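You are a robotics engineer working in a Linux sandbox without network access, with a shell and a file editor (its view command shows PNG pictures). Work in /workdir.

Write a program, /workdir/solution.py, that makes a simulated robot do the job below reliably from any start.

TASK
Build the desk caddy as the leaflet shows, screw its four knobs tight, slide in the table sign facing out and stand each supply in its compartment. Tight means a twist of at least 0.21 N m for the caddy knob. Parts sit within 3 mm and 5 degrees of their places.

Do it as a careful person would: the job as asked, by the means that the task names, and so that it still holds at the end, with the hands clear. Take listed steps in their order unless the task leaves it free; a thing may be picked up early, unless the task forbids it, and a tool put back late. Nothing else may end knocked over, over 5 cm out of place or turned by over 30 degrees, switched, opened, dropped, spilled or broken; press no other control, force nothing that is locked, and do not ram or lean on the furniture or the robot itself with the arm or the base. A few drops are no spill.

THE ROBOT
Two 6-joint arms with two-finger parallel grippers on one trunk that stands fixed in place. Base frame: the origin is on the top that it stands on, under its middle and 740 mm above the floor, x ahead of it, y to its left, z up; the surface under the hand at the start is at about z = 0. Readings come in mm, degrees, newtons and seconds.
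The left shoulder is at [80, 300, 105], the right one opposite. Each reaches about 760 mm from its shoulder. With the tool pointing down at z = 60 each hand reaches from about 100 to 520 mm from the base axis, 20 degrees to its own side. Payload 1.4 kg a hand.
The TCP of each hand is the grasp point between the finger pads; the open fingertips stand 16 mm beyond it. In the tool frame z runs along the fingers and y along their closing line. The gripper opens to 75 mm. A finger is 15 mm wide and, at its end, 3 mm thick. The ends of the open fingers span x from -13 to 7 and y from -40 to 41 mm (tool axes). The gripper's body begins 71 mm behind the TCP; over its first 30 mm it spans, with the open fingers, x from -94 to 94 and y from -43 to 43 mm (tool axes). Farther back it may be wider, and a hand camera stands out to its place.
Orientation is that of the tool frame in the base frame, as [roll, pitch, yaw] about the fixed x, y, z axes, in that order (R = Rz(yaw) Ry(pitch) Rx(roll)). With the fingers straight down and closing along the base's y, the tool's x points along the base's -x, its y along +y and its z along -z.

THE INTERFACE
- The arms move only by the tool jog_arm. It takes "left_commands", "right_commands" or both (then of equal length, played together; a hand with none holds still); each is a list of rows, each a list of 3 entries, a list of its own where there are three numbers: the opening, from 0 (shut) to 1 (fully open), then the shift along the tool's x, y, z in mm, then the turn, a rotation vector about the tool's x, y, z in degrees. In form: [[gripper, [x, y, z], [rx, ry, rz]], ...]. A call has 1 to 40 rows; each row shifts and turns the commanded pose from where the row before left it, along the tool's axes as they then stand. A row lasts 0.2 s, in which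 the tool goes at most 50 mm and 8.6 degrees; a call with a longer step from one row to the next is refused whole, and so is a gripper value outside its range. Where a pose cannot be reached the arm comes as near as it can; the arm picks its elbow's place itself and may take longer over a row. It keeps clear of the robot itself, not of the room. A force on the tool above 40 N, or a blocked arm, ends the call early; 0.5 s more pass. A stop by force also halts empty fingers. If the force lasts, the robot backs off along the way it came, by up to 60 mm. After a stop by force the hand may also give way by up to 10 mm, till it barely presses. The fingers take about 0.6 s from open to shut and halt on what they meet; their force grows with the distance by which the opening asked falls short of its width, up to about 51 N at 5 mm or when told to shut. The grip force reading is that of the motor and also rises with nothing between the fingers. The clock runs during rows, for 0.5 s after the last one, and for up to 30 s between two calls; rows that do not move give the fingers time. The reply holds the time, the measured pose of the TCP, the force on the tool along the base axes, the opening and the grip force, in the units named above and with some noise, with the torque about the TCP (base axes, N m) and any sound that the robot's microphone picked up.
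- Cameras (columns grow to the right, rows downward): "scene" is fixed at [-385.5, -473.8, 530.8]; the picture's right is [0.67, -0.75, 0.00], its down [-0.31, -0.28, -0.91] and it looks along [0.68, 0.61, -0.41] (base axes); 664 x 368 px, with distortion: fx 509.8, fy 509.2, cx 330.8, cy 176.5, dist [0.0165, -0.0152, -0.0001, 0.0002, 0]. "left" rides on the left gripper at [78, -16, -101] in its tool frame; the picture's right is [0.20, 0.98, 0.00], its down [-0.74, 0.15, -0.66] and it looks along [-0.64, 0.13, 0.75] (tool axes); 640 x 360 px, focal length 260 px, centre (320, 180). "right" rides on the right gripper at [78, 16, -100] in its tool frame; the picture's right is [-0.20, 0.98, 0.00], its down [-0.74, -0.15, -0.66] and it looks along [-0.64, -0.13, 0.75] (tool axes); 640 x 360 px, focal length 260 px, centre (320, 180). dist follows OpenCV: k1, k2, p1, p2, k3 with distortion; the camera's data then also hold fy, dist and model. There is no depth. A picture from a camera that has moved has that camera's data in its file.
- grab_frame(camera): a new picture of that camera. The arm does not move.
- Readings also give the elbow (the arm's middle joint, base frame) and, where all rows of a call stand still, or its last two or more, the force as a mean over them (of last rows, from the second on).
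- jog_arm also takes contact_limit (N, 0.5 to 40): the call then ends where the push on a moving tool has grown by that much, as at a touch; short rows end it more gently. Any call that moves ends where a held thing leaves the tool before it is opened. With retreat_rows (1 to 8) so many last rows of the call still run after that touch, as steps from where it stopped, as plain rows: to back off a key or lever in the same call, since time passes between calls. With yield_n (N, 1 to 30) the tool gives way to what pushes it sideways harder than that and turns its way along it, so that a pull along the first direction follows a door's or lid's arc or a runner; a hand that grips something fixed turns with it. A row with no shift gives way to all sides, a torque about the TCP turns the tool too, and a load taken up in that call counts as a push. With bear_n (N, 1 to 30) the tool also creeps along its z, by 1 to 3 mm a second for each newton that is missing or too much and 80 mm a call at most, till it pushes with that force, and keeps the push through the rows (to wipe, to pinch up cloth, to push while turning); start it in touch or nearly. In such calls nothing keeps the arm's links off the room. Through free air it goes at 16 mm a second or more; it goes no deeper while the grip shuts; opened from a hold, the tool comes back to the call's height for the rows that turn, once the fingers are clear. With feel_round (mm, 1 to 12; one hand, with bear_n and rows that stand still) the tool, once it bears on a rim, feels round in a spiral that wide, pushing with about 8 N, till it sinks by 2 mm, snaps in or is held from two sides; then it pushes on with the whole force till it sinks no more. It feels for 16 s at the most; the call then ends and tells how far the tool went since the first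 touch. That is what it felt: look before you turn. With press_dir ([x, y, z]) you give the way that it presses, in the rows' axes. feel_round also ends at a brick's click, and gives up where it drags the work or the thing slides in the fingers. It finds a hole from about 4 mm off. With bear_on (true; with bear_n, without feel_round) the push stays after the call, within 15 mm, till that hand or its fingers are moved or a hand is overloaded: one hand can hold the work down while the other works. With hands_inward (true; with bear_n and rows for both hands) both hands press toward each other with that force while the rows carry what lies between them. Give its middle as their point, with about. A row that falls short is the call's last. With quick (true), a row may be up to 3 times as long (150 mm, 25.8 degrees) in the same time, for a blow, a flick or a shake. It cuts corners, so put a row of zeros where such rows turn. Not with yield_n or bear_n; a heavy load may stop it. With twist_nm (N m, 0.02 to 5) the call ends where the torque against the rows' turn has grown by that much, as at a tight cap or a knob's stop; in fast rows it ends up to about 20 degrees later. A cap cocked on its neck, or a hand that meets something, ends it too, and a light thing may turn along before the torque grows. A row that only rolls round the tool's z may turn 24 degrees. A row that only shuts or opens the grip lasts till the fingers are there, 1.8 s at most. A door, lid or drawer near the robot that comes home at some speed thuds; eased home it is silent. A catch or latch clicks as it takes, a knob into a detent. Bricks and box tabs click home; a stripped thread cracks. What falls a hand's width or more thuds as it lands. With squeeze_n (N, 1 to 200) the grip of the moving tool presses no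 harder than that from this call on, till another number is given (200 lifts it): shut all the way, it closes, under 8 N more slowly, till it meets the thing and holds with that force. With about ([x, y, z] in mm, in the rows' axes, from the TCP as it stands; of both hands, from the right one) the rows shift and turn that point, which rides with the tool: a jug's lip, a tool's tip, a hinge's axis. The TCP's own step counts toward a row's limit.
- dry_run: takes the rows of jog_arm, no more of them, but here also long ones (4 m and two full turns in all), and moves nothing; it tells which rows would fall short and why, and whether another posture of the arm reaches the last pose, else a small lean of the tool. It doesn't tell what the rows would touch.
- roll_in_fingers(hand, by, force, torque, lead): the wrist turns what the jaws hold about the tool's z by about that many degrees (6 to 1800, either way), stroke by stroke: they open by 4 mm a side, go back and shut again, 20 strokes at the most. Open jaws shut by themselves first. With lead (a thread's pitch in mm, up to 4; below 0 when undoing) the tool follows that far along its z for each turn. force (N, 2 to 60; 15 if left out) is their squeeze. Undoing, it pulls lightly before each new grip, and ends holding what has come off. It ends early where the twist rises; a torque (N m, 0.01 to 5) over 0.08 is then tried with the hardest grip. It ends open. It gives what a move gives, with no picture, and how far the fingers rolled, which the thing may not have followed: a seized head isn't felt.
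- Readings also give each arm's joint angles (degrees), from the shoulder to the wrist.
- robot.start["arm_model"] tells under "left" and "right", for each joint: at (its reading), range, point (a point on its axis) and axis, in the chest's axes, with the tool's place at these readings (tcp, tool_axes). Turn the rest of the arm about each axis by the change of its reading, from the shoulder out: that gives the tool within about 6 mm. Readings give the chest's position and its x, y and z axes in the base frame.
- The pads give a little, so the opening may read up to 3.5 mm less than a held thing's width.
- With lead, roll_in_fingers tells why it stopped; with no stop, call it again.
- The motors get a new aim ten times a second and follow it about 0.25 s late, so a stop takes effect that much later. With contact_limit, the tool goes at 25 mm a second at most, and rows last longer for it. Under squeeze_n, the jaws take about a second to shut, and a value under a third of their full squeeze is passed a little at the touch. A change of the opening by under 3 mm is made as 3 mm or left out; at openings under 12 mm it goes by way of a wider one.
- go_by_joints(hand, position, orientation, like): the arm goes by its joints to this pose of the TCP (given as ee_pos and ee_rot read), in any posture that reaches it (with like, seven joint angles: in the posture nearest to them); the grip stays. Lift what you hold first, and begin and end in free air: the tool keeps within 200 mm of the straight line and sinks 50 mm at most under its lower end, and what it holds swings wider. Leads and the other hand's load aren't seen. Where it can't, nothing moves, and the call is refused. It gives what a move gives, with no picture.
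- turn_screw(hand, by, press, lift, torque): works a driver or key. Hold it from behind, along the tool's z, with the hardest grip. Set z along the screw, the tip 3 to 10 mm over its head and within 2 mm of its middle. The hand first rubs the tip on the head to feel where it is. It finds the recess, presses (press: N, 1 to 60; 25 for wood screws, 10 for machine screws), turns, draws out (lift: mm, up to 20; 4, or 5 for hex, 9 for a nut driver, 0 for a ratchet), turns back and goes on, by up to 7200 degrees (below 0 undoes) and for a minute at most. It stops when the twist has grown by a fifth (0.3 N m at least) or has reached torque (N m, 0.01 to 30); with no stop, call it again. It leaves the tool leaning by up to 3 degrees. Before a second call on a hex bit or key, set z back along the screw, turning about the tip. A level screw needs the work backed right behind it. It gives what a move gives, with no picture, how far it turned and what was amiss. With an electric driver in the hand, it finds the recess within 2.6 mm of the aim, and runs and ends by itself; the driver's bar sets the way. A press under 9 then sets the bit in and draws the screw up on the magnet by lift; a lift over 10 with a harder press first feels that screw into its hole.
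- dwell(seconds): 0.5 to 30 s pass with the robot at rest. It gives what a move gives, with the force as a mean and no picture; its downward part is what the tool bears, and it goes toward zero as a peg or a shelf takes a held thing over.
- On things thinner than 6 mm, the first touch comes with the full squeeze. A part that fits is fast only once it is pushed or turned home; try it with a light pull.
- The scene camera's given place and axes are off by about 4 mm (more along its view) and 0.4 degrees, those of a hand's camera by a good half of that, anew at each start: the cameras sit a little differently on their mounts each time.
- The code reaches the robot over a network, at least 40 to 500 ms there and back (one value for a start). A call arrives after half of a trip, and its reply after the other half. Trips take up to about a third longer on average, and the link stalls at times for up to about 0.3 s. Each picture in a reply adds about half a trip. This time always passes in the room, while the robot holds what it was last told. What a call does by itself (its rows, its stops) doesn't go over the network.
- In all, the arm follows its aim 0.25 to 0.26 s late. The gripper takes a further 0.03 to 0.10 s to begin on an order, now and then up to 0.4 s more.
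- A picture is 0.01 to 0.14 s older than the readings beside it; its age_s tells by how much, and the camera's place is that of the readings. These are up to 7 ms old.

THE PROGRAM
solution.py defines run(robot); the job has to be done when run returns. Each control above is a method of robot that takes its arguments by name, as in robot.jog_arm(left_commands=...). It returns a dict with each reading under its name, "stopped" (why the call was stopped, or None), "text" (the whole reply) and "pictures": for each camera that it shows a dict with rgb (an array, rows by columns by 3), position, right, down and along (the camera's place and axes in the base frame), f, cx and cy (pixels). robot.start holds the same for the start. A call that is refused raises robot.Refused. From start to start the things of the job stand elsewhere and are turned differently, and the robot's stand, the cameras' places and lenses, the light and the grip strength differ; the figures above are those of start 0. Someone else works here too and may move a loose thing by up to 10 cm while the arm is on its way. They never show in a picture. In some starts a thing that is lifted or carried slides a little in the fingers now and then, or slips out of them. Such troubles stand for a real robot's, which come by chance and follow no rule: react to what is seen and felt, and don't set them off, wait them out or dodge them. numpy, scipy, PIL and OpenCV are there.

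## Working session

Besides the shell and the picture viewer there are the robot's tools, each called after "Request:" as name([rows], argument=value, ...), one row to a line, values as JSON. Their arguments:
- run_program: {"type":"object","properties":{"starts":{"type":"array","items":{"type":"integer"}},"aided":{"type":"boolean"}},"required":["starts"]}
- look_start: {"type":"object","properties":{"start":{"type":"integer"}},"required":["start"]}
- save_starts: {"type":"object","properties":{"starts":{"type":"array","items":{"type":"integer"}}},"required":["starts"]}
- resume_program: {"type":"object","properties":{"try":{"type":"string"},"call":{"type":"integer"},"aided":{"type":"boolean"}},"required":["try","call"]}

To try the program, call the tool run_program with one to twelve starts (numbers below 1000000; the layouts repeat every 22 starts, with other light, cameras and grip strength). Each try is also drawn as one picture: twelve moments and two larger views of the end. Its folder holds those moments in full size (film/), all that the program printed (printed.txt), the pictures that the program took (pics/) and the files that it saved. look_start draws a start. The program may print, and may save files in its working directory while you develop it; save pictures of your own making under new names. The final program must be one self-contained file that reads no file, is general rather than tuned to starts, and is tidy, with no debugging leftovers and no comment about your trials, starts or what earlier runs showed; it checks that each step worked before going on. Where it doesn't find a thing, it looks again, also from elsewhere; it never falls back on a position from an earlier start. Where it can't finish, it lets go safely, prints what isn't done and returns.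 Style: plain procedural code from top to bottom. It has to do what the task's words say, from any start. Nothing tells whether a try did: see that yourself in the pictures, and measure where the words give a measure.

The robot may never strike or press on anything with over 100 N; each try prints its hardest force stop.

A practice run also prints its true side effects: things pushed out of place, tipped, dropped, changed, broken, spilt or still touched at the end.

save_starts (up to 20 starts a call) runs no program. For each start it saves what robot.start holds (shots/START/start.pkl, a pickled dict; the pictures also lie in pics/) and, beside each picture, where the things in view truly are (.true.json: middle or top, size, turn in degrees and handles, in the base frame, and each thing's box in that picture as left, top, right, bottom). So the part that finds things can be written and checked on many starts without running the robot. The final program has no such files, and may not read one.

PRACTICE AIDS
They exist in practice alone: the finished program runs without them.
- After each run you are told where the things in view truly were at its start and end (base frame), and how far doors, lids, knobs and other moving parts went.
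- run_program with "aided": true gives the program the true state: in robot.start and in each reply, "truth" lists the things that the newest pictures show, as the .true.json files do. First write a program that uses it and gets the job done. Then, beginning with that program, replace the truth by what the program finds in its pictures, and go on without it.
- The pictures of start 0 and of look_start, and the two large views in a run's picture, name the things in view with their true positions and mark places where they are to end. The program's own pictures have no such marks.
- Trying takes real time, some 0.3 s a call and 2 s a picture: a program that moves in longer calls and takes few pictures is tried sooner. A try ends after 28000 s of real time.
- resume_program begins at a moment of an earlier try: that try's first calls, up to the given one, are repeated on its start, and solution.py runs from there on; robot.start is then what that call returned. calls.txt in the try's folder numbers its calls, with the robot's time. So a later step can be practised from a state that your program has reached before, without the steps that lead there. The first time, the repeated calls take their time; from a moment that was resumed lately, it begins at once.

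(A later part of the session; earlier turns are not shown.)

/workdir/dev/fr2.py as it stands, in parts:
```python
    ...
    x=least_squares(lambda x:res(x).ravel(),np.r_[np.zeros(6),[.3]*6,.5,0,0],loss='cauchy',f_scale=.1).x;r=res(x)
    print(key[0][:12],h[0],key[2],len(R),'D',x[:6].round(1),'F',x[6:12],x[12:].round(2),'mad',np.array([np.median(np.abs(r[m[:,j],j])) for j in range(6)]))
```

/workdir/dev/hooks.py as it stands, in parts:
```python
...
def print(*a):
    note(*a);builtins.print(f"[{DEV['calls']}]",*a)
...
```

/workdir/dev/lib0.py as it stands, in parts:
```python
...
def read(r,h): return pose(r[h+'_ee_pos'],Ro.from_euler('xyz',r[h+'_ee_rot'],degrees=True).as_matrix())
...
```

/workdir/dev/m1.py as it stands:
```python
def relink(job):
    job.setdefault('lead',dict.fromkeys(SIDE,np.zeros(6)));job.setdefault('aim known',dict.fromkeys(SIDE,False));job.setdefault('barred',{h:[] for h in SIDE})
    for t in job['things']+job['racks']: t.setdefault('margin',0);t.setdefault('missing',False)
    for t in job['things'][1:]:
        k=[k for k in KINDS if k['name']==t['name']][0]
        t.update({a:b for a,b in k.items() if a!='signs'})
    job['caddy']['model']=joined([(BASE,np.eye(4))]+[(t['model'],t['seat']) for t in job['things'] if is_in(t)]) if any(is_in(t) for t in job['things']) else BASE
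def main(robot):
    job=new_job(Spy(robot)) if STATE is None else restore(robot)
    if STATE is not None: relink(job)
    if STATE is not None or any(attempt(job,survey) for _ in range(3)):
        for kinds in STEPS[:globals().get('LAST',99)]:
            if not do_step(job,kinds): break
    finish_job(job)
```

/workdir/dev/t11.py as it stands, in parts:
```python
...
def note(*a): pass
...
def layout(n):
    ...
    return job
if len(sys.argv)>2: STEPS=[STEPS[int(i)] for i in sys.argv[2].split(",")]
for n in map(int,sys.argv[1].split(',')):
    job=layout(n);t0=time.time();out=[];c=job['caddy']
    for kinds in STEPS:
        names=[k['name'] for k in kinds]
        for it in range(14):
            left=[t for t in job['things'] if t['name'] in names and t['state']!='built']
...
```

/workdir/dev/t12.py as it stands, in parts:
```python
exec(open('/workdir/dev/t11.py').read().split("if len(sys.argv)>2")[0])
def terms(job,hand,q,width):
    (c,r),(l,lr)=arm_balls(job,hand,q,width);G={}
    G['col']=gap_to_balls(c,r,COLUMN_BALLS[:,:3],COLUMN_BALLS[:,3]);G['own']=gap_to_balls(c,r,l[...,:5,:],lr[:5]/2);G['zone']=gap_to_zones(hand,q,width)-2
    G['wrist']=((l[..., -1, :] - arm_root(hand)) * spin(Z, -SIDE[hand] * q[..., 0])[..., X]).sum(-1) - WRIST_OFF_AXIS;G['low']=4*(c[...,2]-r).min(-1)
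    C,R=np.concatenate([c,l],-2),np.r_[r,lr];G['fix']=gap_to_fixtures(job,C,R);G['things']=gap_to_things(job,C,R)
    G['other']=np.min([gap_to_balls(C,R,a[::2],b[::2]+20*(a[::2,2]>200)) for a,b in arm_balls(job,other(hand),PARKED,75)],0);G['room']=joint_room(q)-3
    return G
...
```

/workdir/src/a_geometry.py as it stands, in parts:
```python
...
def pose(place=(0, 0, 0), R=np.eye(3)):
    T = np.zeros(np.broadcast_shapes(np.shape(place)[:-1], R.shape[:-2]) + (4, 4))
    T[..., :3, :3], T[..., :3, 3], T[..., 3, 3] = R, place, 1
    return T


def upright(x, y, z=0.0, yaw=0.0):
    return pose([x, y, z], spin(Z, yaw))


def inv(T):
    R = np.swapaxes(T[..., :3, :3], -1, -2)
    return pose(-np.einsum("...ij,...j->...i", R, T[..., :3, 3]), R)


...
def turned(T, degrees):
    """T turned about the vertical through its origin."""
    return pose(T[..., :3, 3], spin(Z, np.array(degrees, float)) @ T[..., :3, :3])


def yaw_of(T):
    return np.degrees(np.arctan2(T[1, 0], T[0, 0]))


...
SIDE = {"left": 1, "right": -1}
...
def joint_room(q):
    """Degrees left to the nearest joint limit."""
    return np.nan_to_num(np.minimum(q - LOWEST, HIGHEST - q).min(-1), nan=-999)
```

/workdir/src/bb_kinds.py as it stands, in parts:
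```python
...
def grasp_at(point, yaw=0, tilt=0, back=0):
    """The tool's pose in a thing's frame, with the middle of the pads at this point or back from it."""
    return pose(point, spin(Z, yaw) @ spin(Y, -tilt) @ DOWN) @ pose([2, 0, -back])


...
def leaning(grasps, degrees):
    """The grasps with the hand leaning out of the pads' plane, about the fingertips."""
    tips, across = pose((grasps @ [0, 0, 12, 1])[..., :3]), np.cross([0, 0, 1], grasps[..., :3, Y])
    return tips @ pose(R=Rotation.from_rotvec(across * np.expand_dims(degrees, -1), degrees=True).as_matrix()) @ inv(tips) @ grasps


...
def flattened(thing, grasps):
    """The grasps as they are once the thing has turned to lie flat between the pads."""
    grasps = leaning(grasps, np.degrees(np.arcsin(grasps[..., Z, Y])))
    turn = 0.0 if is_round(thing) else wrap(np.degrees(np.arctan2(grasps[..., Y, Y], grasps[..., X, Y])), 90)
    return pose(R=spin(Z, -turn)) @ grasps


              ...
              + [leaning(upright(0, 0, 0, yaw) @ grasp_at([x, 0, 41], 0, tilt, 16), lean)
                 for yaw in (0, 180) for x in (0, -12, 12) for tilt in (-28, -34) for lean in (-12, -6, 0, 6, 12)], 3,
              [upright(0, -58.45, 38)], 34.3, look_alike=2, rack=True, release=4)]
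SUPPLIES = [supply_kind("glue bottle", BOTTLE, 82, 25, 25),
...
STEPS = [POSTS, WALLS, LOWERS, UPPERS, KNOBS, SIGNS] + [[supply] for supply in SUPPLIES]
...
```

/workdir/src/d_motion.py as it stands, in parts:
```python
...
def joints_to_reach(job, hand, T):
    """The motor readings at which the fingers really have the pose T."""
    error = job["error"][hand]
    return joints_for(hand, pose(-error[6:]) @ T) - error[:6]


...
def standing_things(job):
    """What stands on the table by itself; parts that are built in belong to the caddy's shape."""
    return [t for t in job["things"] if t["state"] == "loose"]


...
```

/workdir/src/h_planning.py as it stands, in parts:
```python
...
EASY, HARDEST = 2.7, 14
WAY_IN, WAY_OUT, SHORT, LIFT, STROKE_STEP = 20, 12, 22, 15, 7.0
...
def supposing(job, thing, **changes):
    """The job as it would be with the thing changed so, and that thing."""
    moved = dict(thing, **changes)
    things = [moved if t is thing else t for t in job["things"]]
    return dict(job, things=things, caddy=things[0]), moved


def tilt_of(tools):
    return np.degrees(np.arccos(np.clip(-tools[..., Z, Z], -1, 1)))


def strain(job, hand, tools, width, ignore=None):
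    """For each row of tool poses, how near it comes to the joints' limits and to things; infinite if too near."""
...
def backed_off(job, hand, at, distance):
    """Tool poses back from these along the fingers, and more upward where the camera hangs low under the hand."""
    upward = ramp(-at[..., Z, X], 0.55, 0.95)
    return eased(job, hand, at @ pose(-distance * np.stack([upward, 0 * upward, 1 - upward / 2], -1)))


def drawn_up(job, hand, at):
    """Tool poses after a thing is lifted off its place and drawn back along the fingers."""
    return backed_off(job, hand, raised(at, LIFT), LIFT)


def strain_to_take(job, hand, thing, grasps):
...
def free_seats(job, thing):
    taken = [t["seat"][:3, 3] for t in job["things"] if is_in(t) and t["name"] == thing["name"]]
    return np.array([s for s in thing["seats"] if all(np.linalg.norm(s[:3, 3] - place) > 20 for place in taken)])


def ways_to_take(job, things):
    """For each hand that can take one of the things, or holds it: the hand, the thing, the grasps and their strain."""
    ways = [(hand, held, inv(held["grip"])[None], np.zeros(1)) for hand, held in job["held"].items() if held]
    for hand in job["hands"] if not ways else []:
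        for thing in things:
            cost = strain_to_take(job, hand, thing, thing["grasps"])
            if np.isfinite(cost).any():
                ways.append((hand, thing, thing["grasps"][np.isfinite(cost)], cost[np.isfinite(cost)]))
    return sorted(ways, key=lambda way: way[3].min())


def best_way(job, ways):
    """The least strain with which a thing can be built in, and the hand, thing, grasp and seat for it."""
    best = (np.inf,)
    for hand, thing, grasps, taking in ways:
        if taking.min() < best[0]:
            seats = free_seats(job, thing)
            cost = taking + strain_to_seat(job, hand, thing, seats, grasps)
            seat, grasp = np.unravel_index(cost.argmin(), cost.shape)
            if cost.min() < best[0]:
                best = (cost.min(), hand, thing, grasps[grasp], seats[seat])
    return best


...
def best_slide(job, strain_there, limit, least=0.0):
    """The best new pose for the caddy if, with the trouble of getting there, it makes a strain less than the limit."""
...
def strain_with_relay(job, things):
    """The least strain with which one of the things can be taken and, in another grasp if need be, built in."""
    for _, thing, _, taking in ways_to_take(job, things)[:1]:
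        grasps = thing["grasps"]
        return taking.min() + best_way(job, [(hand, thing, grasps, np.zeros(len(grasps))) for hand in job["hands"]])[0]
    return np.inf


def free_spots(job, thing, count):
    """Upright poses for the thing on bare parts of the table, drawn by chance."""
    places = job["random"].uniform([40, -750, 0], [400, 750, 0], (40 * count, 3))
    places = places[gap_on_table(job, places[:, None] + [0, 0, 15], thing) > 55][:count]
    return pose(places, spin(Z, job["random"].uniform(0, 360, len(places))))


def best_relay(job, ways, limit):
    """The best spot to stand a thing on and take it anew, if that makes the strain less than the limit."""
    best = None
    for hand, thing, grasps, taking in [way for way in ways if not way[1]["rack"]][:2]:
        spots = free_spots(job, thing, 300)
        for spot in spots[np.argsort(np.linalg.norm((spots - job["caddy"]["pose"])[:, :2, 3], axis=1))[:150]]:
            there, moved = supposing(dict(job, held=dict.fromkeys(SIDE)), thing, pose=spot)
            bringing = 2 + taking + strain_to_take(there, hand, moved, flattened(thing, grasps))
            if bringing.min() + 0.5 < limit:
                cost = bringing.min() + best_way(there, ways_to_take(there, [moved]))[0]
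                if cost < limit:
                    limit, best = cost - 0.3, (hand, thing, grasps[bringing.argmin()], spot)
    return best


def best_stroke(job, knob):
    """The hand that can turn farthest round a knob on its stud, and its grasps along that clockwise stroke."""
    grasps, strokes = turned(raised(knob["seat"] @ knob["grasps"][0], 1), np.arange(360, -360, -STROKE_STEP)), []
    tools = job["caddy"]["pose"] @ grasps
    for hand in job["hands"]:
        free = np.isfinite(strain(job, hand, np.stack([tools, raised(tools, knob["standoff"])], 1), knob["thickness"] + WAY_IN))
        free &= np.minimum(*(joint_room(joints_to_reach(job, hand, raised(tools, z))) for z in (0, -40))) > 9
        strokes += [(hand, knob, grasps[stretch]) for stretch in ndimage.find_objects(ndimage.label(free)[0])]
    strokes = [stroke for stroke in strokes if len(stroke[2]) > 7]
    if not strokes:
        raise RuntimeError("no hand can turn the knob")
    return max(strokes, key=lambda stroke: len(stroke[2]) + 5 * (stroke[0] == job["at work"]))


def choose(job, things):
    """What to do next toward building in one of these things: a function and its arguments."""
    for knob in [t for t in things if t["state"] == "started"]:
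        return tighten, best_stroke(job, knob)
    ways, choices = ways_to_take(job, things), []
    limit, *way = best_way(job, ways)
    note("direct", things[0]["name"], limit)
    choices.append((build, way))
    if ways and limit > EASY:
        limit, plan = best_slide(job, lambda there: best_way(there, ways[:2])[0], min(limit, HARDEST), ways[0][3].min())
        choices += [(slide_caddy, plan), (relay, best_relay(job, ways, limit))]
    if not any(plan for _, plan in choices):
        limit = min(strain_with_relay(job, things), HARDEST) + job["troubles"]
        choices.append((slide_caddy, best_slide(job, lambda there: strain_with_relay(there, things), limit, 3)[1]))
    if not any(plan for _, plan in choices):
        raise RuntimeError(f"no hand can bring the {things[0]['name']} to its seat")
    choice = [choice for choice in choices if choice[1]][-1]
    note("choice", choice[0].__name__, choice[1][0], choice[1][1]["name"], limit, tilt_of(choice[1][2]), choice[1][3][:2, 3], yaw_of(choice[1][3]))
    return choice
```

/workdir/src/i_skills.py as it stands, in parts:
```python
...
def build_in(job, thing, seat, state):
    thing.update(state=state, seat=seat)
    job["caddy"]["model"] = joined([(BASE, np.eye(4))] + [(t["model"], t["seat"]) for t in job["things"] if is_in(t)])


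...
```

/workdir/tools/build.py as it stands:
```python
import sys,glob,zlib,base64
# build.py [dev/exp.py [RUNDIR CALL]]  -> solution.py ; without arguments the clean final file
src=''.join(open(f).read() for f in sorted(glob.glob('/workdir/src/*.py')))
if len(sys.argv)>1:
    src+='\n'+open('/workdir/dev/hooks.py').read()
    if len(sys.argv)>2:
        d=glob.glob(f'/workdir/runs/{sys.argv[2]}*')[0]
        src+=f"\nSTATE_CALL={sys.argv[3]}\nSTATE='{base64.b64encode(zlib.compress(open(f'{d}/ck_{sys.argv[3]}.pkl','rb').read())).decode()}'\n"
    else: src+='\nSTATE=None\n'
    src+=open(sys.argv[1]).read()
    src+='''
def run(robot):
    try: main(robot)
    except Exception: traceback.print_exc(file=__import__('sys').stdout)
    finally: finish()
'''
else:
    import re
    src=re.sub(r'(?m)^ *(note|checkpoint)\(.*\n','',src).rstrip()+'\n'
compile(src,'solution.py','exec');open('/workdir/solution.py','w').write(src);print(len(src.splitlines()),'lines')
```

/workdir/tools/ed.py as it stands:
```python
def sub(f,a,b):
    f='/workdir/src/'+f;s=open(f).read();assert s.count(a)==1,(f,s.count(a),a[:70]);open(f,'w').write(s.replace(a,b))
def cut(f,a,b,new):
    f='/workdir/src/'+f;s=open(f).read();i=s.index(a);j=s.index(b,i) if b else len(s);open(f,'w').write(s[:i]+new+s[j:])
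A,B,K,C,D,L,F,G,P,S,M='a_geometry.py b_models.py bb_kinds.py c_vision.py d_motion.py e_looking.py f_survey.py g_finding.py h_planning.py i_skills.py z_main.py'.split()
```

```bash
cd /workdir && cat v/t11a.txt | tail -1 | cut -c1-60; ps aux | grep t11 | head -3; python3 tools/build.py dev/m1.py && python3 -c "import ast;ast.parse(open('solution.py').read())"
```

```text
19 339s Lpos0:1.2 Lpos15:1.2 Lpos0:1.5 RELAY(l post [133. 35
agent     9525  0.0  0.0   7696  3172 ?        S    20:28   0:00 timeout 1500 python3 dev/t11.py 7,17,19,20
agent     9846  0.0  0.0   4320  2692 ?        S    20:43   0:00 grep t11
2200 lines
```

```bash
sleep 200; cd /workdir; cat v/t11a.txt | tail -1; ps aux | grep t11 | head -3
```

```text
20 326s Lpos15:1.0 Rpos15:1.4 Rpos15:1.9 Rpos15:1.9 Rgre10:0.6 Rblu10:0.8 Ryel0:2.2 SLIDE(r [  5.  35. -75.]) Rred10:1.0 Rlow0:1.9 Rupp10:1.2 Rkno0:0.5 Rkno0:0.6 Rkno0:0.7 Lkno0:2.1 SLIDE(r [  0.   0. -30.]) SLIDE(r [  35.    4. -150.]) SLIDE(r [ 32. -14. -30.]) SLIDE(r [-0.  0. 15.]) SLIDE(r [  0.   0. -15.]) SLIDE(r [-0.  0. 15.]) SLIDE(r [  0.   0. -15.]) SLIDE(r [-0.  0. 15.]) SLIDE(r [  0.   0. -15.]) SLIDE(r [-0.  0. 15.]) SLIDE(r [  0.   0. -15.]) SLIDE(r [-0.  0. 15.]) SLIDE(r [  0.   0. -15.]) SLIDE(r [-0.  0. 15.]) Rglu15:1.7 SLIDE(r [  0.   0. -30.]) Rcra30:3.5 SLIDE(r [ 0.  0. 45.]) Lglu30:3.3 Rpen30:6.8
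agent     9870  0.0  0.0   4320  2656 ?        S    20:47   0:00 grep t11
```

```bash
cd /workdir && cat > dev/t16.py <<'E'
exec(open('/workdir/dev/t12.py').read().split("for n,name,xy")[0])
n=int(sys.argv[1]);job=layout(n);c=job['caddy'];print(c['pose'][:2,3],yaw_of(c['pose']))
for kinds in STEPS[:5]:
    for k in kinds:
        for t in [t for t in job['things'] if t['name']==k['name']]: build_in(job,t,free_seats(job,t)[0],'built')
s=[t for t in job['things'] if 'sign' in t['name']][0]
for t in standing_things(job): print(t['name'],t['pose'][:2,3])
for flip in (0,180):
    s['pose']=turned(s['pose'],flip)
    ways=ways_to_take(job,[s])
    for h,t,g,cst in ways: print(h,len(g),cst,tilt_of(g))
    for dx,dy in ((0,0),(50,0),(-50,0),(0,50),(0,-50)):
        print(dx,dy,np.array([best_way(supposing(job,c,pose=turned(pose([dx,dy,0])@c['pose'],a))[0],ways)[0] for a in range(0,360,15)]).round(0))
E
python3 dev/t16.py 20
```

```text
[ 214. -140.] 9.0
caddy [ 214. -140.]
glue bottle [ 302. -397.]
crayon tube [ 353. -131.]
glue stick [   3. -131.]
pencil tube [ 137. -394.]
table sign [ 140. -305.]
0 0 [inf inf inf inf inf inf inf inf inf inf inf inf inf inf inf inf inf inf inf inf inf inf inf inf]
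50 0 [inf inf inf inf inf inf inf inf inf inf inf inf inf inf inf inf inf inf inf inf inf inf inf inf]
-50 0 [inf inf inf inf inf inf inf inf inf inf inf inf inf inf inf inf inf inf inf inf inf inf inf inf]
0 50 [inf inf inf inf inf inf inf inf inf inf inf inf inf inf inf inf inf inf inf inf inf inf inf inf]
0 -50 [inf inf inf inf inf inf inf inf inf inf inf inf inf inf inf inf inf inf inf inf inf inf inf inf]
0 0 [inf inf inf inf inf inf inf inf inf inf inf inf inf inf inf inf inf inf inf inf inf inf inf inf]
50 0 [inf inf inf inf inf inf inf inf inf inf inf inf inf inf inf inf inf inf inf inf inf inf inf inf]
-50 0 [inf inf inf inf inf inf inf inf inf inf inf inf inf inf inf inf inf inf inf inf inf inf inf inf]
0 50 [inf inf inf inf inf inf inf inf inf inf inf inf inf inf inf inf inf inf inf inf inf inf inf inf]
0 -50 [inf inf inf inf inf inf inf inf inf inf inf inf inf inf inf inf inf inf inf inf inf inf inf inf]
```

```bash
cd /workdir && cat > dev/t17.py <<'E'
exec(open('/workdir/dev/t12.py').read().split("for n,name,xy")[0])
n=int(sys.argv[1]);job=layout(n);c=job['caddy']
for kinds in STEPS[:5]:
    for k in kinds:
        for t in [t for t in job['things'] if t['name']==k['name']]: build_in(job,t,free_seats(job,t)[0],'built')
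t=[t for t in job['things'] if 'sign' in t['name']][0];t['margin']=-3
K_,GR=zip(*[((yaw,ti,x,l),leaning(upright(0,0,0,yaw)@grasp_at([x,0,41],0,ti,16),l)) for yaw in (0,180) for ti in range(-46,-10,6) for x in (0,12,-12) for l in (-18,-12,-6,0,6,12,18)]);GR=np.array(GR);K_=np.array(K_)
for gone in ([],['pencil tube'],['caddy'],['caddy','pencil tube'],['caddy','pencil tube','glue bottle','glue stick']):
    J=dict(job,things=[o for o in job['things'] if o['name'] not in gone]);print('gone',gone)
    for hand in job['hands']:
        at=t['pose']@GR;T=np.stack([at,backed_off(job,hand,at,t['standoff']),backed_off(job,hand,at,27),drawn_up(job,hand,at)],1);q=joints_to_reach(job,hand,T);m=joint_room(q).min(1)>-2
        if not m.any(): continue
        G=terms(J,hand,q[m].reshape(-1,6),t['thickness']+WAY_IN);G['room']=(G['room']+2)*3;A=np.stack(list(G.values()),-1).reshape(m.sum(),4,-1)
        for i in np.argsort(-A.min((1,2)))[:3]:
            print(hand,K_[m][i],round(A[i].min()),[f'{k}@{A[i,:,j].round()}' for j,k in enumerate(G) if A[i,:,j].min()<7],q[m][i,0].round())
E
python3 dev/t17.py 20; python3 dev/t17.py 18 | head -12; ls shots/20/pics
```

```text
gone []
right [180 -16  12 -18] 0 ['zone@[ 1. 12.  7.  3.]', 'things@[ 0. 35. 23. 24.]', 'room@[21. -0.  8.  4.]'] [ 37. -14. 139.  79.  92. -55.]
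right [180 -22   0 -18] -2 ['zone@[-1. 10.  6.  2.]', 'things@[-2. 35. 22. 24.]', 'room@[18. -0.  8.  3.]'] [ 39. -11. 140.  79.  96. -53.]
right [180 -16  12 -12] -2 ['zone@[-2.  7.  4.  1.]', 'things@[ 2. 37. 23. 25.]', 'room@[15.  4. 12.  8.]'] [ 41. -19. 141.  77.  94. -50.]
gone ['pencil tube']
right [  0 -40  12  12] 7 ['zone@[ 7. 19. 14.  7.]'] [-58.   5. 136.  78.  78.  32.]
right [  0 -40  12  18] 7 ['room@[22.  7. 14.  9.]'] [-56.   8. 135.  80.  80.  37.]
right [  0 -46  12  18] 6 ['room@[20.  6. 14.  8.]'] [-59.  13. 134.  80.  79.  34.]
gone ['caddy']
right [180 -40  12 -18] 4 ['zone@[ 4. 17. 11.  5.]', 'room@[23.  6. 14.  8.]'] [ 54.   6. 137.  79. 101. -38.]
right [180 -46  12 -18] 4 ['zone@[ 4. 18. 12.  5.]', 'room@[22.  6. 14.  8.]'] [ 57.  12. 136.  80. 102. -35.]
right [180 -34  12 -18] 3 ['zone@[ 3. 15. 10.  4.]', 'room@[24.  5. 13.  7.]'] [ 51.   1. 138.  79.  99. -42.]
gone ['caddy', 'pencil tube']
right [  0 -40  12  12] 7 ['zone@[ 7. 19. 14.  7.]'] [-58.   5. 136.  78.  78.  32.]
right [  0 -40  12  18] 7 ['room@[22.  7. 14.  9.]'] [-56.   8. 135.  80.  80.  37.]
right [  0 -46  12  18] 6 ['room@[20.  6. 14.  8.]'] [-59.  13. 134.  80.  79.  34.]
gone ['caddy', 'pencil tube', 'glue bottle', 'glue stick']
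right [  0 -40  12  12] 7 ['zone@[ 7. 19. 14.  7.]'] [-58.   5. 136.  78.  78.  32.]
right [  0 -40  12  18] 7 ['room@[22.  7. 14.  9.]'] [-56.   8. 135.  80.  80.  37.]
right [  0 -46  12  18] 6 ['room@[20.  6. 14.  8.]'] [-59.  13. 134.  80.  79.  34.]
gone []
left [180 -28  12 -18] 2 ['zone@[ 2. 14.  9.  4.]', 'things@[ 3. 34. 21. 22.]', 'room@[24.  4. 12.  6.]'] [-47.  -5. 138.  79.  83.  46.]
left [180 -22  12 -18] 2 ['zone@[ 2. 13.  8.  3.]', 'things@[ 6. 35. 22. 23.]', 'room@[22.  2. 10.  5.]'] [-42.  -9. 139.  79.  85.  50.]
left [180 -28  12 -12] 0 ['zone@[ 0. 10.  7.  2.]', 'things@[ 6. 34. 21. 23.]'] [-50.  -8. 140.  78.  81.  41.]
gone ['pencil tube']
left [180 -28  12 -18] 2 ['zone@[ 2. 14.  9.  4.]', 'things@[ 3. 34. 21. 22.]', 'room@[24.  4. 12.  6.]'] [-47.  -5. 138.  79.  83.  46.]
left [180 -22  12 -18] 2 ['zone@[ 2. 13.  8.  3.]', 'things@[ 6. 35. 22. 23.]', 'room@[22.  2. 10.  5.]'] [-42.  -9. 139.  79.  85.  50.]
left [180 -28  12 -12] 0 ['zone@[ 0. 10.  7.  2.]', 'things@[ 6. 34. 21. 23.]'] [-50.  -8. 140.  78.  81.  41.]
gone ['caddy']
left [180 -40  12 -18] 4 ['zone@[ 4. 17. 11.  5.]', 'room@[23.  6. 14.  8.]'] [-54.   6. 137.  79.  79.  38.]
left [180 -46  12 -18] 4 ['zone@[ 4. 18. 12.  5.]', 'room@[22.  6. 14.  8.]'] [-57.  12. 136.  80.  78.  35.]
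left [180 -34  12 -18] 3 ['zone@[ 3. 15. 10.  4.]', 'room@[24.  5. 13.  7.]'] [-51.   1. 138.  79.  81.  42.]
000_left.json
000_left.png
000_left.true.json
000_right.json
000_right.png
000_right.true.json
000_scene.json
000_scene.png
000_scene.true.json
```

```bash
cd /workdir && python3 - <<'E'
exec(open('/workdir/tools/ed.py').read())
cut(P,'def ways_to_take(','def best_way(','''def way_to_take(job, hand, thing, grasps):
    """The hand, the thing, those of the grasps by which it can take the thing, and their strain."""
    if job["held"][hand]:
        return hand, thing, inv(thing["grip"])[None], np.zeros(1)
    cost = strain_to_take(job, hand, thing, grasps)
    return hand, thing, grasps[np.isfinite(cost)], cost[np.isfinite(cost)]


def ways_to_take(job, things):
    """The ways in which the hands can take one of the things, the easiest first; a thing that is held goes before all."""
    pairs = [(hand, held) for hand, held in job["held"].items() if held] or [(hand, t) for hand in job["hands"] for t in things]
    ways = [way_to_take(job, hand, thing, thing["grasps"]) for hand, thing in pairs]
    return sorted([way for way in ways if len(way[3])], key=lambda way: way[3].min())


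''')
sub(P,'if taking.min() < best[0]:','if taking.min(initial=np.inf) < best[0]:')
cut(P,'def best_relay(','def best_stroke(','''def best_relay(job, ways, strain_there, limit):
    """The best spot to stand a thing on if, with the trouble of getting it there, that makes a strain less than the limit."""
    best = None
    for hand, thing, grasps, taking in [way for way in ways if not way[1]["rack"]][:2]:
        spots = free_spots(job, thing, 300)
        for spot in spots[np.argsort(np.linalg.norm((spots - job["caddy"]["pose"])[:, :2, 3], axis=1))[:150]]:
            there, moved = supposing(dict(job, held=dict.fromkeys(SIDE)), thing, pose=spot)
            bringing = 2 + taking + strain_to_take(there, hand, moved, flattened(thing, grasps))
            if bringing.min() + 0.5 < limit:
                cost = bringing.min() + strain_there(there, moved)
                if cost < limit:
                    limit, best = cost - 0.3, (hand, thing, grasps[bringing.argmin()], spot)
    return limit, best


''')
cut(P,'def choose(','    note("choice"','''def easier_plans(job, ways, limit):
    """Plans to slide the caddy or to stand a thing elsewhere after which it is built in with less strain, the best last."""
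    def after_slide(there):
        return best_way(there, [way_to_take(there, *way[:3]) for way in ways[:2]])[0]

    def after_relay(there, moved):
        return best_way(there, ways_to_take(there, [moved]))[0]

    limit, slide = best_slide(job, after_slide, limit, ways[0][3].min())
    return [(slide_caddy, slide), (relay, best_relay(job, ways, after_relay, limit)[1])]


def clearing_plans(job, things):
    """Plans to get the caddy or a neighbour out of the way to one of the things, the best last."""
    def afterwards(there, *_):
        return strain_with_relay(there, things)

    neighbours = [t for t in standing_things(job)[1:] if t["name"] != things[0]["name"]
                  and np.linalg.norm((t["pose"] - things[0]["pose"])[:2, 3]) < 160]
    limit, slide = best_slide(job, afterwards, min(afterwards(job), HARDEST) + job["troubles"], 3)
    return [(slide_caddy, slide), (relay, best_relay(job, ways_to_take(job, neighbours), afterwards, limit)[1])]


def choose(job, things):
    """What to do next toward building in one of these things: a function and its arguments."""
    for knob in [t for t in things if t["state"] == "started"]:
        return tighten, best_stroke(job, knob)
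    ways = ways_to_take(job, things)
    limit, *way = best_way(job, ways)
    note("direct", things[0]["name"], limit)
    choices = [(build, way)] + (easier_plans(job, ways, min(limit, HARDEST)) if ways and limit > EASY else [])
    if not any(plan for _, plan in choices):
        choices = clearing_plans(job, things)
    if not any(plan for _, plan in choices):
        raise RuntimeError(f"no hand can bring the {things[0]['name']} to its seat")
    choice = [choice for choice in choices if choice[1]][-1]
''')
sub(K,'''for yaw in (0, 180) for x in (0, -12, 12) for tilt in (-28, -34) for lean in (-12, -6, 0, 6, 12)], 3,
              [upright(0, -58.45, 38)], 34.3, look_alike=2, rack=True, release=4)]''','''for yaw in (0, 180) for x in (0, -12, 12) for tilt in (-22, -28, -34, -40) for lean in range(-18, 19, 6)], 3,
              [upright(0, -58.45, 38)], 34.3, look_alike=2, rack=True, steepest=42, release=4)]''')
E
cat > dev/t18.py <<'E'
src=open('/workdir/dev/t11.py').read()
src=src.replace("    for kinds in STEPS:\n        names","    for kinds in ALL[:int(sys.argv[2].split(',')[0])]:\n        for k in kinds:\n            for t in [t for t in job['things'] if t['name']==k['name']]: build_in(job,t,free_seats(job,t)[0],'built')\n    for kinds in STEPS:\n        names").replace("if len(sys.argv)>2:","ALL=STEPS\nif len(sys.argv)>2:").replace("range(14)","range(6)")
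exec(src)
E
(timeout 560 python3 dev/t18.py 18 5 &  timeout 560 python3 dev/t18.py 20 5; wait)
```

```text
18 15s SLIDE(l [ 42. -25.  15.]) Ltab30:6.3
20 64s SLIDE(r [ 5. 35. 60.]) SLIDE(r [-13.  33.  30.]) Rtab30:5.4
```

```bash
cd /workdir && python3 tools/build.py dev/m1.py
```

```text
2223 lines
```

Request:
run_program(starts=[221,225,227,229,237,238,239,240], aided=true)

```text
start 221: the program ran to its end; ended at 3014 s after 1699 calls; force stops 0; side effects: none; picture: runs/037_start221/film.png
truly, at the start (base frame, mm): caddy base middle [253.0, -191.0, 40.0], turned -105.0 degrees; corner post middle [91.0, -115.0, 33.0], turned 30.0 degrees; corner post middle [141.0, 173.0, 33.0], turned 91.0 degrees; corner post middle [245.0, 131.0, 33.0], turned 111.0 degrees; corner post middle [347.0, -75.0, 33.0], turned 108.0 degrees; red caddy wall middle [203.0, 5.0, 36.0], turned -90.0 degrees; yellow caddy wall middle [294.0, 5.0, 36.0], turned -90.0 degrees; green caddy wall middle [338.0, 5.0, 36.0], turned -90.0 degrees; blue caddy wall middle [250.0, 5.0, 36.0], turned -90.0 degrees; lower divider middle [255.0, -355.0, 35.0], turned -90.0 degrees; upper divider middle [295.0, -355.0, 35.0], turned -90.0 degrees; table sign middle [190.0, -355.0, 30.0], turned -90.0 degrees; crayon tube middle [168.0, -454.0, 51.0], turned 129.0 degrees; glue stick middle [374.0, -379.0, 55.0], turned -103.0 degrees; glue bottle middle [100.0, -418.0, 65.0], turned -37.0 degrees; pencil tube middle [456.0, -368.0, 56.0], turned 81.0 degrees
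truly, at the end (base frame, mm): caddy base middle [295.0, -157.0, 40.0], turned 72.0 degrees; corner post middle [329.0, -225.0, 40.0], turned 72.0 degrees; corner post middle [363.0, -123.0, 40.0], turned 162.0 degrees; corner post middle [227.0, -191.0, 40.0], turned -18.0 degrees; corner post middle [261.0, -88.0, 40.0], turned -108.0 degrees; red caddy wall middle [347.0, -175.0, 41.0], turned 72.0 degrees; yellow caddy wall middle [312.0, -107.0, 41.0], turned 162.0 degrees; green caddy wall middle [246.0, -140.0, 41.0], turned -108.0 degrees; blue caddy wall middle [279.0, -207.0, 41.0], turned -18.0 degrees; lower divider middle [295.0, -157.0, 40.0], turned 72.0 degrees; upper divider middle [295.0, -157.0, 40.0], turned -19.0 degrees; table sign middle [351.0, -176.0, 63.0], turned 72.0 degrees; crayon tube middle [311.0, -191.0, 61.0], turned -143.0 degrees; glue stick middle [327.0, -143.0, 65.0], turned 74.0 degrees; glue bottle middle [283.0, -126.0, 75.0], turned -161.0 degrees; pencil tube middle [264.0, -176.0, 66.0], turned 154.0 degrees
[1398] Trouble: there is no free way
[1399] Trouble: there is no free way
[1400] Trouble: there is no free way
[1401] Trouble: there is no free way
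[1402] Trouble: there is no free way
[1403] Trouble: there is no free way
[1614] Trouble: the glue stick does not go in
[1699] The caddy is built and filled.

start 225: the program ran to its end; ended at 250 s after 161 calls; force stops 0; side effects: none; picture: runs/037_start225/film.png
truly, at the start (base frame, mm): caddy base middle [262.0, 4.0, 40.0], turned -78.0 degrees; corner post middle [448.0, 265.0, 33.0], turned -175.0 degrees; corner post middle [145.0, 286.0, 33.0], turned 81.0 degrees; red caddy wall middle [203.0, 205.0, 36.0], turned -90.0 degrees; yellow caddy wall middle [294.0, 205.0, 36.0], turned -90.0 degrees; green caddy wall middle [338.0, 205.0, 36.0], turned -90.0 degrees; blue caddy wall middle [250.0, 205.0, 36.0], turned -90.0 degrees; lower divider middle [255.0, -155.0, 35.0], turned -90.0 degrees; upper divider middle [295.0, -155.0, 35.0], turned -90.0 degrees; table sign middle [190.0, -155.0, 30.0], turned -90.0 degrees; crayon tube middle [255.0, -287.0, 51.0], turned 101.0 degrees; glue stick middle [364.0, -273.0, 55.0], turned -36.0 degrees; glue bottle middle [356.0, -170.0, 65.0], turned 73.0 degrees; pencil tube middle [122.0, -174.0, 56.0], turned -145.0 degrees; caddy knob middle [384.0, 32.0, 7.0], turned -163.0 degrees; caddy knob middle [200.0, 310.0, 7.0], turned -51.0 degrees
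truly, at the end (base frame, mm): caddy base middle [262.0, 4.0, 40.0], turned -78.0 degrees; corner post middle [448.0, 265.0, 33.0], turned -175.0 degrees; corner post middle [145.0, 286.0, 33.0], turned 81.0 degrees; corner post middle [155.0, 411.0, 33.0], turned 61.0 degrees; red caddy wall middle [203.0, 205.0, 36.0], turned -90.0 degrees; yellow caddy wall middle [294.0, 205.0, 36.0], turned -90.0 degrees; green caddy wall middle [338.0, 205.0, 36.0], turned -90.0 degrees; blue caddy wall middle [250.0, 205.0, 36.0], turned -90.0 degrees; lower divider middle [255.0, -155.0, 35.0], turned -90.0 degrees; upper divider middle [295.0, -155.0, 35.0], turned -90.0 degrees; table sign middle [190.0, -155.0, 30.0], turned -90.0 degrees; crayon tube middle [255.0, -287.0, 51.0], turned 101.0 degrees; glue stick middle [364.0, -273.0, 55.0], turned -36.0 degrees; pencil tube middle [122.0, -174.0, 56.0], turned -145.0 degrees; caddy knob middle [384.0, 32.0, 7.0], turned -163.0 degrees; caddy knob middle [200.0, 310.0, 7.0], turned -51.0 degrees
[152] Trouble: there is no free way
[155] Trouble: there is no free way
[158] Trouble: there is no free way
[159] Trouble: there is no free way
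[160] Trouble: there is no free way
[161] Not done: glue bottle, crayon tube, glue stick, pencil tube, red wall, yellow wall, green wall, blue wall, upper divider, lower divider, table sign, post, post, post, post, knob, knob, knob, knob

start 227: the program ran to its end; ended at 2415 s after 1245 calls; force stops 0; side effects: none; picture: runs/037_start227/film.png
truly, at the start (base frame, mm): caddy base middle [260.0, -130.0, 40.0], turned -90.0 degrees; corner post middle [161.0, 170.0, 33.0], turned -154.0 degrees; corner post middle [232.0, 173.0, 33.0], turned -30.0 degrees; corner post middle [322.0, 215.0, 33.0], turned 123.0 degrees; corner post middle [270.0, 229.0, 33.0], turned -178.0 degrees; red caddy wall middle [203.0, 55.0, 36.0], turned -90.0 degrees; yellow caddy wall middle [294.0, 55.0, 36.0], turned -90.0 degrees; green caddy wall middle [338.0, 55.0, 36.0], turned -90.0 degrees; blue caddy wall middle [250.0, 55.0, 36.0], turned -90.0 degrees; lower divider middle [255.0, -305.0, 35.0], turned -90.0 degrees; upper divider middle [295.0, -305.0, 35.0], turned -90.0 degrees; table sign middle [190.0, -305.0, 30.0], turned -90.0 degrees; crayon tube middle [560.0, -423.0, 51.0], turned -29.0 degrees; glue stick middle [428.0, -300.0, 55.0], turned 145.0 degrees; glue bottle middle [96.0, -442.0, 65.0], turned 94.0 degrees; pencil tube middle [207.0, -447.0, 56.0], turned -55.0 degrees
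truly, at the end (base frame, mm): caddy base middle [262.0, -136.0, 40.0], turned -84.0 degrees; corner post middle [322.0, -184.0, 40.0], turned 96.0 degrees; corner post middle [203.0, -88.0, 40.0], turned -84.0 degrees; corner post middle [214.0, -195.0, 40.0], turned 6.0 degrees; corner post middle [310.0, -77.0, 40.0], turned -174.0 degrees; red caddy wall middle [207.0, -142.0, 41.0], turned -84.0 degrees; yellow caddy wall middle [176.0, -698.0, 5.0], turned 108.0 degrees; green caddy wall middle [338.0, 55.0, 36.0], turned -90.0 degrees; blue caddy wall middle [257.0, -84.0, 41.0], turned -174.0 degrees; lower divider middle [255.0, -305.0, 35.0], turned -90.0 degrees; upper divider middle [295.0, -305.0, 35.0], turned -90.0 degrees; table sign middle [190.0, -305.0, 30.0], turned -90.0 degrees; crayon tube middle [560.0, -423.0, 51.0], turned -29.0 degrees; glue stick middle [428.0, -300.0, 55.0], turned 145.0 degrees; glue bottle middle [96.0, -442.0, 65.0], turned 94.0 degrees; pencil tube middle [207.0, -447.0, 56.0], turned -55.0 degrees
[491] Trouble: the yellow wall does not go in
[585] Trouble: the yellow wall does not go in
[684] Trouble: the yellow wall does not go in
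[782] Trouble: the yellow wall does not go in
[879] Trouble: the yellow wall does not go in
[968] Trouble: the yellow wall does not go in
[1051] Trouble: the yellow wall does not go in
[1140] Trouble: the yellow wall does not go in
[1226] Trouble: the yellow wall does not go in
[1240] Trouble: the yellow wall is not where it was
[1245] Not done: glue bottle, crayon tube, glue stick, pencil tube, yellow wall, green wall, upper divider, lower divider, table sign, knob, knob, knob, knob

start 229: the program ran to its end; ended at 880 s after 416 calls; force stops 0; side effects: none; picture: runs/037_start229/film.png
truly, at the start (base frame, mm): caddy base middle [197.0, 501.0, 40.0], turned 159.0 degrees; corner post middle [148.0, 627.0, 33.0], turned -105.0 degrees; corner post middle [461.0, 867.0, 33.0], turned -51.0 degrees; corner post middle [351.0, 494.0, 33.0], turned -29.0 degrees; corner post middle [40.0, 663.0, 33.0], turned -142.0 degrees; red caddy wall middle [203.0, 705.0, 36.0], turned -90.0 degrees; yellow caddy wall middle [294.0, 705.0, 36.0], turned -90.0 degrees; green caddy wall middle [338.0, 705.0, 36.0], turned -90.0 degrees; blue caddy wall middle [250.0, 705.0, 36.0], turned -90.0 degrees; lower divider middle [255.0, 345.0, 35.0], turned -90.0 degrees; upper divider middle [295.0, 345.0, 35.0], turned -90.0 degrees; table sign middle [190.0, 345.0, 30.0], turned -90.0 degrees; crayon tube middle [280.0, 151.0, 51.0], turned 113.0 degrees; glue stick middle [404.0, 523.0, 55.0], turned -158.0 degrees; glue bottle middle [388.0, 390.0, 65.0], turned 144.0 degrees; pencil tube middle [101.0, 101.0, 56.0], turned -159.0 degrees
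truly, at the end (base frame, mm): caddy base middle [198.0, 498.0, 40.0], turned -174.0 degrees; corner post middle [138.0, 546.0, 40.0], turned -82.0 degrees; corner post middle [461.0, 867.0, 33.0], turned -51.0 degrees; corner post middle [258.0, 450.0, 40.0], turned 96.0 degrees; corner post middle [246.0, 557.0, 40.0], turned -174.0 degrees; red caddy wall middle [203.0, 705.0, 36.0], turned -90.0 degrees; yellow caddy wall middle [294.0, 705.0, 36.0], turned -90.0 degrees; green caddy wall middle [338.0, 705.0, 36.0], turned -90.0 degrees; blue caddy wall middle [250.0, 705.0, 36.0], turned -90.0 degrees; lower divider middle [255.0, 345.0, 35.0], turned -90.0 degrees; crayon tube middle [280.0, 151.0, 51.0], turned 113.0 degrees; glue stick middle [404.0, 523.0, 55.0], turned -158.0 degrees; pencil tube middle [101.0, 101.0, 56.0], turned -159.0 degrees; caddy knob middle [53.0, 591.0, 7.0], turned -81.0 degrees; caddy knob middle [344.0, 606.0, 7.0], turned 93.0 degrees; caddy knob middle [419.0, 178.0, 7.0], turned 111.0 degrees
[364] Trouble: a pose is out of reach
[368] Trouble: the post is not where it was
[371] Trouble: stopped in row 8 (left hand): the arm was blocked
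[400] Trouble: no hand can bring the post to its seat
[401] Trouble: no hand can bring the post to its seat
[402] Trouble: no hand can bring the post to its seat
[403] Trouble: no hand can bring the post to its seat
[404] Trouble: no hand can bring the post to its seat
[405] Trouble: no hand can bring the post to its seat
[411] Trouble: stopped in row 29 (left hand): the arm was blocked
[415] Trouble: stopped in row 7 (left hand): the arm was blocked
[416] Not done: glue bottle, crayon tube, glue stick, pencil tube, red wall, yellow wall, green wall, blue wall, upper divider, lower divider, table sign, post, knob, knob, knob, knob

start 237: the program ran to its end; ended at 262 s after 153 calls; force stops 0; side effects: none; picture: runs/037_start237/film.png
truly, at the start (base frame, mm): caddy base middle [357.0, 44.0, 40.0], turned -99.0 degrees; corner post middle [110.0, 55.0, 33.0], turned 89.0 degrees; corner post middle [143.0, 250.0, 33.0], turned 146.0 degrees; corner post middle [83.0, 419.0, 33.0], turned 155.0 degrees; corner post middle [263.0, 339.0, 33.0], turned -37.0 degrees; red caddy wall middle [203.0, 205.0, 36.0], turned -90.0 degrees; yellow caddy wall middle [294.0, 205.0, 36.0], turned -90.0 degrees; green caddy wall middle [338.0, 205.0, 36.0], turned -90.0 degrees; blue caddy wall middle [250.0, 205.0, 36.0], turned -90.0 degrees; lower divider middle [255.0, -155.0, 35.0], turned -90.0 degrees; upper divider middle [295.0, -155.0, 35.0], turned -90.0 degrees; table sign middle [190.0, -155.0, 30.0], turned -90.0 degrees; glue stick middle [212.0, -308.0, 55.0], turned -47.0 degrees; glue bottle middle [350.0, -332.0, 65.0], turned -142.0 degrees; pencil tube middle [396.0, -131.0, 56.0], turned 48.0 degrees; caddy knob middle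 [236.0, -67.0, 7.0], turned 28.0 degrees
truly, at the end (base frame, mm): caddy base middle [357.0, 44.0, 40.0], turned -99.0 degrees; corner post middle [110.0, 55.0, 33.0], turned 89.0 degrees; corner post middle [143.0, 250.0, 33.0], turned 146.0 degrees; corner post middle [83.0, 419.0, 33.0], turned 155.0 degrees; corner post middle [263.0, 339.0, 33.0], turned -37.0 degrees; red caddy wall middle [203.0, 205.0, 36.0], turned -90.0 degrees; yellow caddy wall middle [294.0, 205.0, 36.0], turned -90.0 degrees; green caddy wall middle [338.0, 205.0, 36.0], turned -90.0 degrees; blue caddy wall middle [250.0, 205.0, 36.0], turned -90.0 degrees; lower divider middle [255.0, -155.0, 35.0], turned -90.0 degrees; upper divider middle [295.0, -155.0, 35.0], turned -90.0 degrees; table sign middle [190.0, -155.0, 30.0], turned -90.0 degrees; crayon tube middle [139.0, -239.0, 51.0], turned -98.0 degrees; glue stick middle [212.0, -308.0, 55.0], turned -47.0 degrees; glue bottle middle [350.0, -332.0, 65.0], turned -142.0 degrees; pencil tube middle [396.0, -131.0, 56.0], turned 48.0 degrees
[144] Trouble: there is no free way
[147] Trouble: there is no free way
[150] Trouble: there is no free way
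[151] Trouble: there is no free way
[152] Trouble: there is no free way
[153] Not done: glue bottle, crayon tube, glue stick, pencil tube, red wall, yellow wall, green wall, blue wall, upper divider, lower divider, table sign, post, post, post, post, knob, knob, knob, knob

start 238: the program ran to its end; ended at 2827 s after 1755 calls; force stops 0; side effects: marker yellow was pushed out of place; picture: runs/037_start238/film.png
truly, at the start (base frame, mm): caddy base middle [172.0, 474.0, 40.0], turned 76.0 degrees; corner post middle [225.0, 902.0, 33.0], turned -171.0 degrees; corner post middle [94.0, 760.0, 33.0], turned -115.0 degrees; corner post middle [269.0, 785.0, 33.0], turned -16.0 degrees; corner post middle [70.0, 673.0, 33.0], turned -13.0 degrees; red caddy wall middle [153.0, 655.0, 36.0], turned -90.0 degrees; yellow caddy wall middle [244.0, 655.0, 36.0], turned -90.0 degrees; green caddy wall middle [288.0, 655.0, 36.0], turned -90.0 degrees; blue caddy wall middle [200.0, 655.0, 36.0], turned -90.0 degrees; lower divider middle [205.0, 295.0, 35.0], turned -90.0 degrees; upper divider middle [245.0, 295.0, 35.0], turned -90.0 degrees; table sign middle [140.0, 295.0, 30.0], turned -90.0 degrees; crayon tube middle [147.0, 199.0, 51.0], turned -133.0 degrees; glue stick middle [-47.0, 228.0, 55.0], turned -86.0 degrees; glue bottle middle [349.0, 240.0, 65.0], turned 155.0 degrees; pencil tube middle [280.0, 98.0, 56.0], turned 19.0 degrees
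truly, at the end (base frame, mm): caddy base middle [99.0, 88.0, 40.0], turned 27.0 degrees; corner post middle [75.0, 15.0, 40.0], turned 27.0 degrees; corner post middle [122.0, 160.0, 40.0], turned -153.0 degrees; corner post middle [26.0, 111.0, 40.0], turned -63.0 degrees; corner post middle [171.0, 64.0, 40.0], turned 117.0 degrees; red caddy wall middle [123.0, 39.0, 41.0], turned 27.0 degrees; yellow caddy wall middle [145.0, 111.0, 41.0], turned 117.0 degrees; green caddy wall middle [75.0, 134.0, 41.0], turned -153.0 degrees; blue caddy wall middle [52.0, 64.0, 41.0], turned -63.0 degrees; lower divider middle [98.0, 87.0, 40.0], turned -153.0 degrees; upper divider middle [98.0, 87.0, 40.0], turned 117.0 degrees; table sign middle [139.0, 295.0, 30.0], turned -90.0 degrees; crayon tube middle [229.0, 307.0, 25.0], turned -77.0 degrees; glue stick middle [-47.0, 228.0, 55.0], turned -86.0 degrees; glue bottle middle [425.0, 373.0, 19.0], turned -178.0 degrees; pencil tube middle [402.0, 234.0, 17.0], turned -134.0 degrees
[1104] Trouble: the knob's thread has not caught
[1108] Trouble: the caddy is not where it was
[1196] Trouble: the caddy is nowhere to be seen
[1286] Trouble: the caddy is nowhere to be seen
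[1376] Trouble: the caddy is nowhere to be seen
[1466] Trouble: the caddy is nowhere to be seen
[1557] Trouble: the caddy is nowhere to be seen
[1647] Trouble: the caddy is nowhere to be seen
[1737] Trouble: the caddy is nowhere to be seen
[1755] Not done: glue bottle, crayon tube, glue stick, pencil tube, table sign, knob, knob

start 239: the program ran to its end; ended at 724 s after 361 calls; force stops 0; side effects: caddy post is still touched; picture: runs/037_start239/film.png
truly, at the start (base frame, mm): caddy base middle [260.0, 220.0, 40.0], turned -90.0 degrees; corner post middle [137.0, 253.0, 33.0], turned -69.0 degrees; corner post middle [365.0, 280.0, 33.0], turned -128.0 degrees; corner post middle [133.0, 357.0, 33.0], turned 116.0 degrees; corner post middle [99.0, 546.0, 33.0], turned -42.0 degrees; red caddy wall middle [203.0, 405.0, 36.0], turned -90.0 degrees; yellow caddy wall middle [294.0, 405.0, 36.0], turned -90.0 degrees; green caddy wall middle [338.0, 405.0, 36.0], turned -90.0 degrees; blue caddy wall middle [250.0, 405.0, 36.0], turned -90.0 degrees; lower divider middle [255.0, 45.0, 35.0], turned -90.0 degrees; upper divider middle [295.0, 45.0, 35.0], turned -90.0 degrees; table sign middle [190.0, 45.0, 30.0], turned -90.0 degrees; crayon tube middle [102.0, 164.0, 51.0], turned 117.0 degrees; glue stick middle [352.0, -57.0, 55.0], turned 43.0 degrees; glue bottle middle [495.0, 10.0, 65.0], turned -22.0 degrees; pencil tube middle [479.0, -106.0, 56.0], turned 19.0 degrees
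truly, at the end (base frame, mm): caddy base middle [288.0, 224.0, 40.0], turned -92.0 degrees; corner post middle [232.0, 171.0, 40.0], turned -2.0 degrees; corner post middle [137.0, 361.0, 65.0], turned 117.0 degrees; corner post middle [344.0, 276.0, 40.0], turned 179.0 degrees; red caddy wall middle [203.0, 405.0, 36.0], turned -90.0 degrees; yellow caddy wall middle [294.0, 405.0, 36.0], turned -90.0 degrees; green caddy wall middle [338.0, 405.0, 36.0], turned -90.0 degrees; blue caddy wall middle [250.0, 405.0, 36.0], turned -90.0 degrees; lower divider middle [255.0, 45.0, 35.0], turned -90.0 degrees; table sign middle [190.0, 45.0, 30.0], turned -90.0 degrees; crayon tube middle [102.0, 164.0, 51.0], turned 117.0 degrees; glue stick middle [352.0, -57.0, 55.0], turned 43.0 degrees; glue bottle middle [495.0, 10.0, 65.0], turned -22.0 degrees; pencil tube middle [479.0, -106.0, 56.0], turned 19.0 degrees; caddy knob middle [378.0, 557.0, 7.0], turned -175.0 degrees; caddy knob middle [290.0, 326.0, 7.0], turned -179.0 degrees
[349] Trouble: a pose is out of reach
[351] Trouble: there is no free way
[352] Trouble: there is no free way
[353] Trouble: there is no free way
[354] Trouble: there is no free way
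[355] Trouble: there is no free way
[356] Trouble: there is no free way
[357] Trouble: there is no free way
[358] Trouble: there is no free way
[359] Trouble: there is no free way
[360] Trouble: there is no free way
[361] Not done: glue bottle, crayon tube, glue stick, pencil tube, red wall, yellow wall, green wall, blue wall, upper divider, lower divider, table sign, post, knob, knob, knob, knob

start 240: the program ran to its end; ended at 2165 s after 1344 calls; force stops 0; side effects: none; picture: runs/037_start240/film.png
truly, at the start (base frame, mm): caddy base middle [214.0, -140.0, 40.0], turned 9.0 degrees; corner post middle [350.0, 49.0, 33.0], turned -39.0 degrees; corner post middle [106.0, 118.0, 33.0], turned -13.0 degrees; corner post middle [29.0, 157.0, 33.0], turned 148.0 degrees; corner post middle [185.0, 157.0, 33.0], turned 66.0 degrees; red caddy wall middle [153.0, 55.0, 36.0], turned -90.0 degrees; yellow caddy wall middle [244.0, 55.0, 36.0], turned -90.0 degrees; green caddy wall middle [288.0, 55.0, 36.0], turned -90.0 degrees; blue caddy wall middle [200.0, 55.0, 36.0], turned -90.0 degrees; lower divider middle [205.0, -305.0, 35.0], turned -90.0 degrees; upper divider middle [245.0, -305.0, 35.0], turned -90.0 degrees; table sign middle [140.0, -305.0, 30.0], turned -90.0 degrees; crayon tube middle [353.0, -131.0, 51.0], turned 144.0 degrees; glue stick middle [3.0, -131.0, 55.0], turned -137.0 degrees; glue bottle middle [302.0, -397.0, 65.0], turned 7.0 degrees; pencil tube middle [137.0, -394.0, 56.0], turned 116.0 degrees
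truly, at the end (base frame, mm): caddy base middle [316.0, -137.0, 40.0], turned 73.0 degrees; corner post middle [249.0, -173.0, 40.0], turned -16.0 degrees; corner post middle [353.0, -204.0, 40.0], turned 73.0 degrees; corner post middle [280.0, -70.0, 40.0], turned -107.0 degrees; corner post middle [383.0, -101.0, 40.0], turned 163.0 degrees; red caddy wall middle [369.0, -153.0, 41.0], turned 74.0 degrees; yellow caddy wall middle [331.0, -87.0, 41.0], turned 164.0 degrees; green caddy wall middle [266.0, -122.0, 41.0], turned -107.0 degrees; blue caddy wall middle [301.0, -187.0, 41.0], turned -17.0 degrees; lower divider middle [316.0, -137.0, 40.0], turned 73.0 degrees; upper divider middle [316.0, -137.0, 40.0], turned -17.0 degrees; table sign middle [129.0, -600.0, 2.0], turned -146.0 degrees; crayon tube middle [395.0, -194.0, 51.0], turned 123.0 degrees; glue stick middle [3.0, -131.0, 55.0], turned -137.0 degrees; glue bottle middle [302.0, -397.0, 65.0], turned 7.0 degrees; pencil tube middle [185.0, -132.0, 56.0], turned -175.0 degrees
[270] Trouble: there is no free way
[496] Trouble: there is no free way
[1148] Trouble: the knob's thread has not caught
[1250] Trouble: no hand can bring the table sign to its seat
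[1251] Trouble: no hand can bring the table sign to its seat
[1252] Trouble: no hand can bring the table sign to its seat
[1268] Trouble: no hand can bring the table sign to its seat
[1303] Trouble: there is no free way
[1322] Trouble: there is no free way
[1323] Trouble: no hand can bring the table sign to its seat
[1324] Trouble: no hand can bring the table sign to its seat
[1325] Trouble: no hand can bring the table sign to its seat
[1339] Trouble: the table sign is not where it was
[1344] Not done: glue bottle, crayon tube, glue stick, pencil tube, table sign
```

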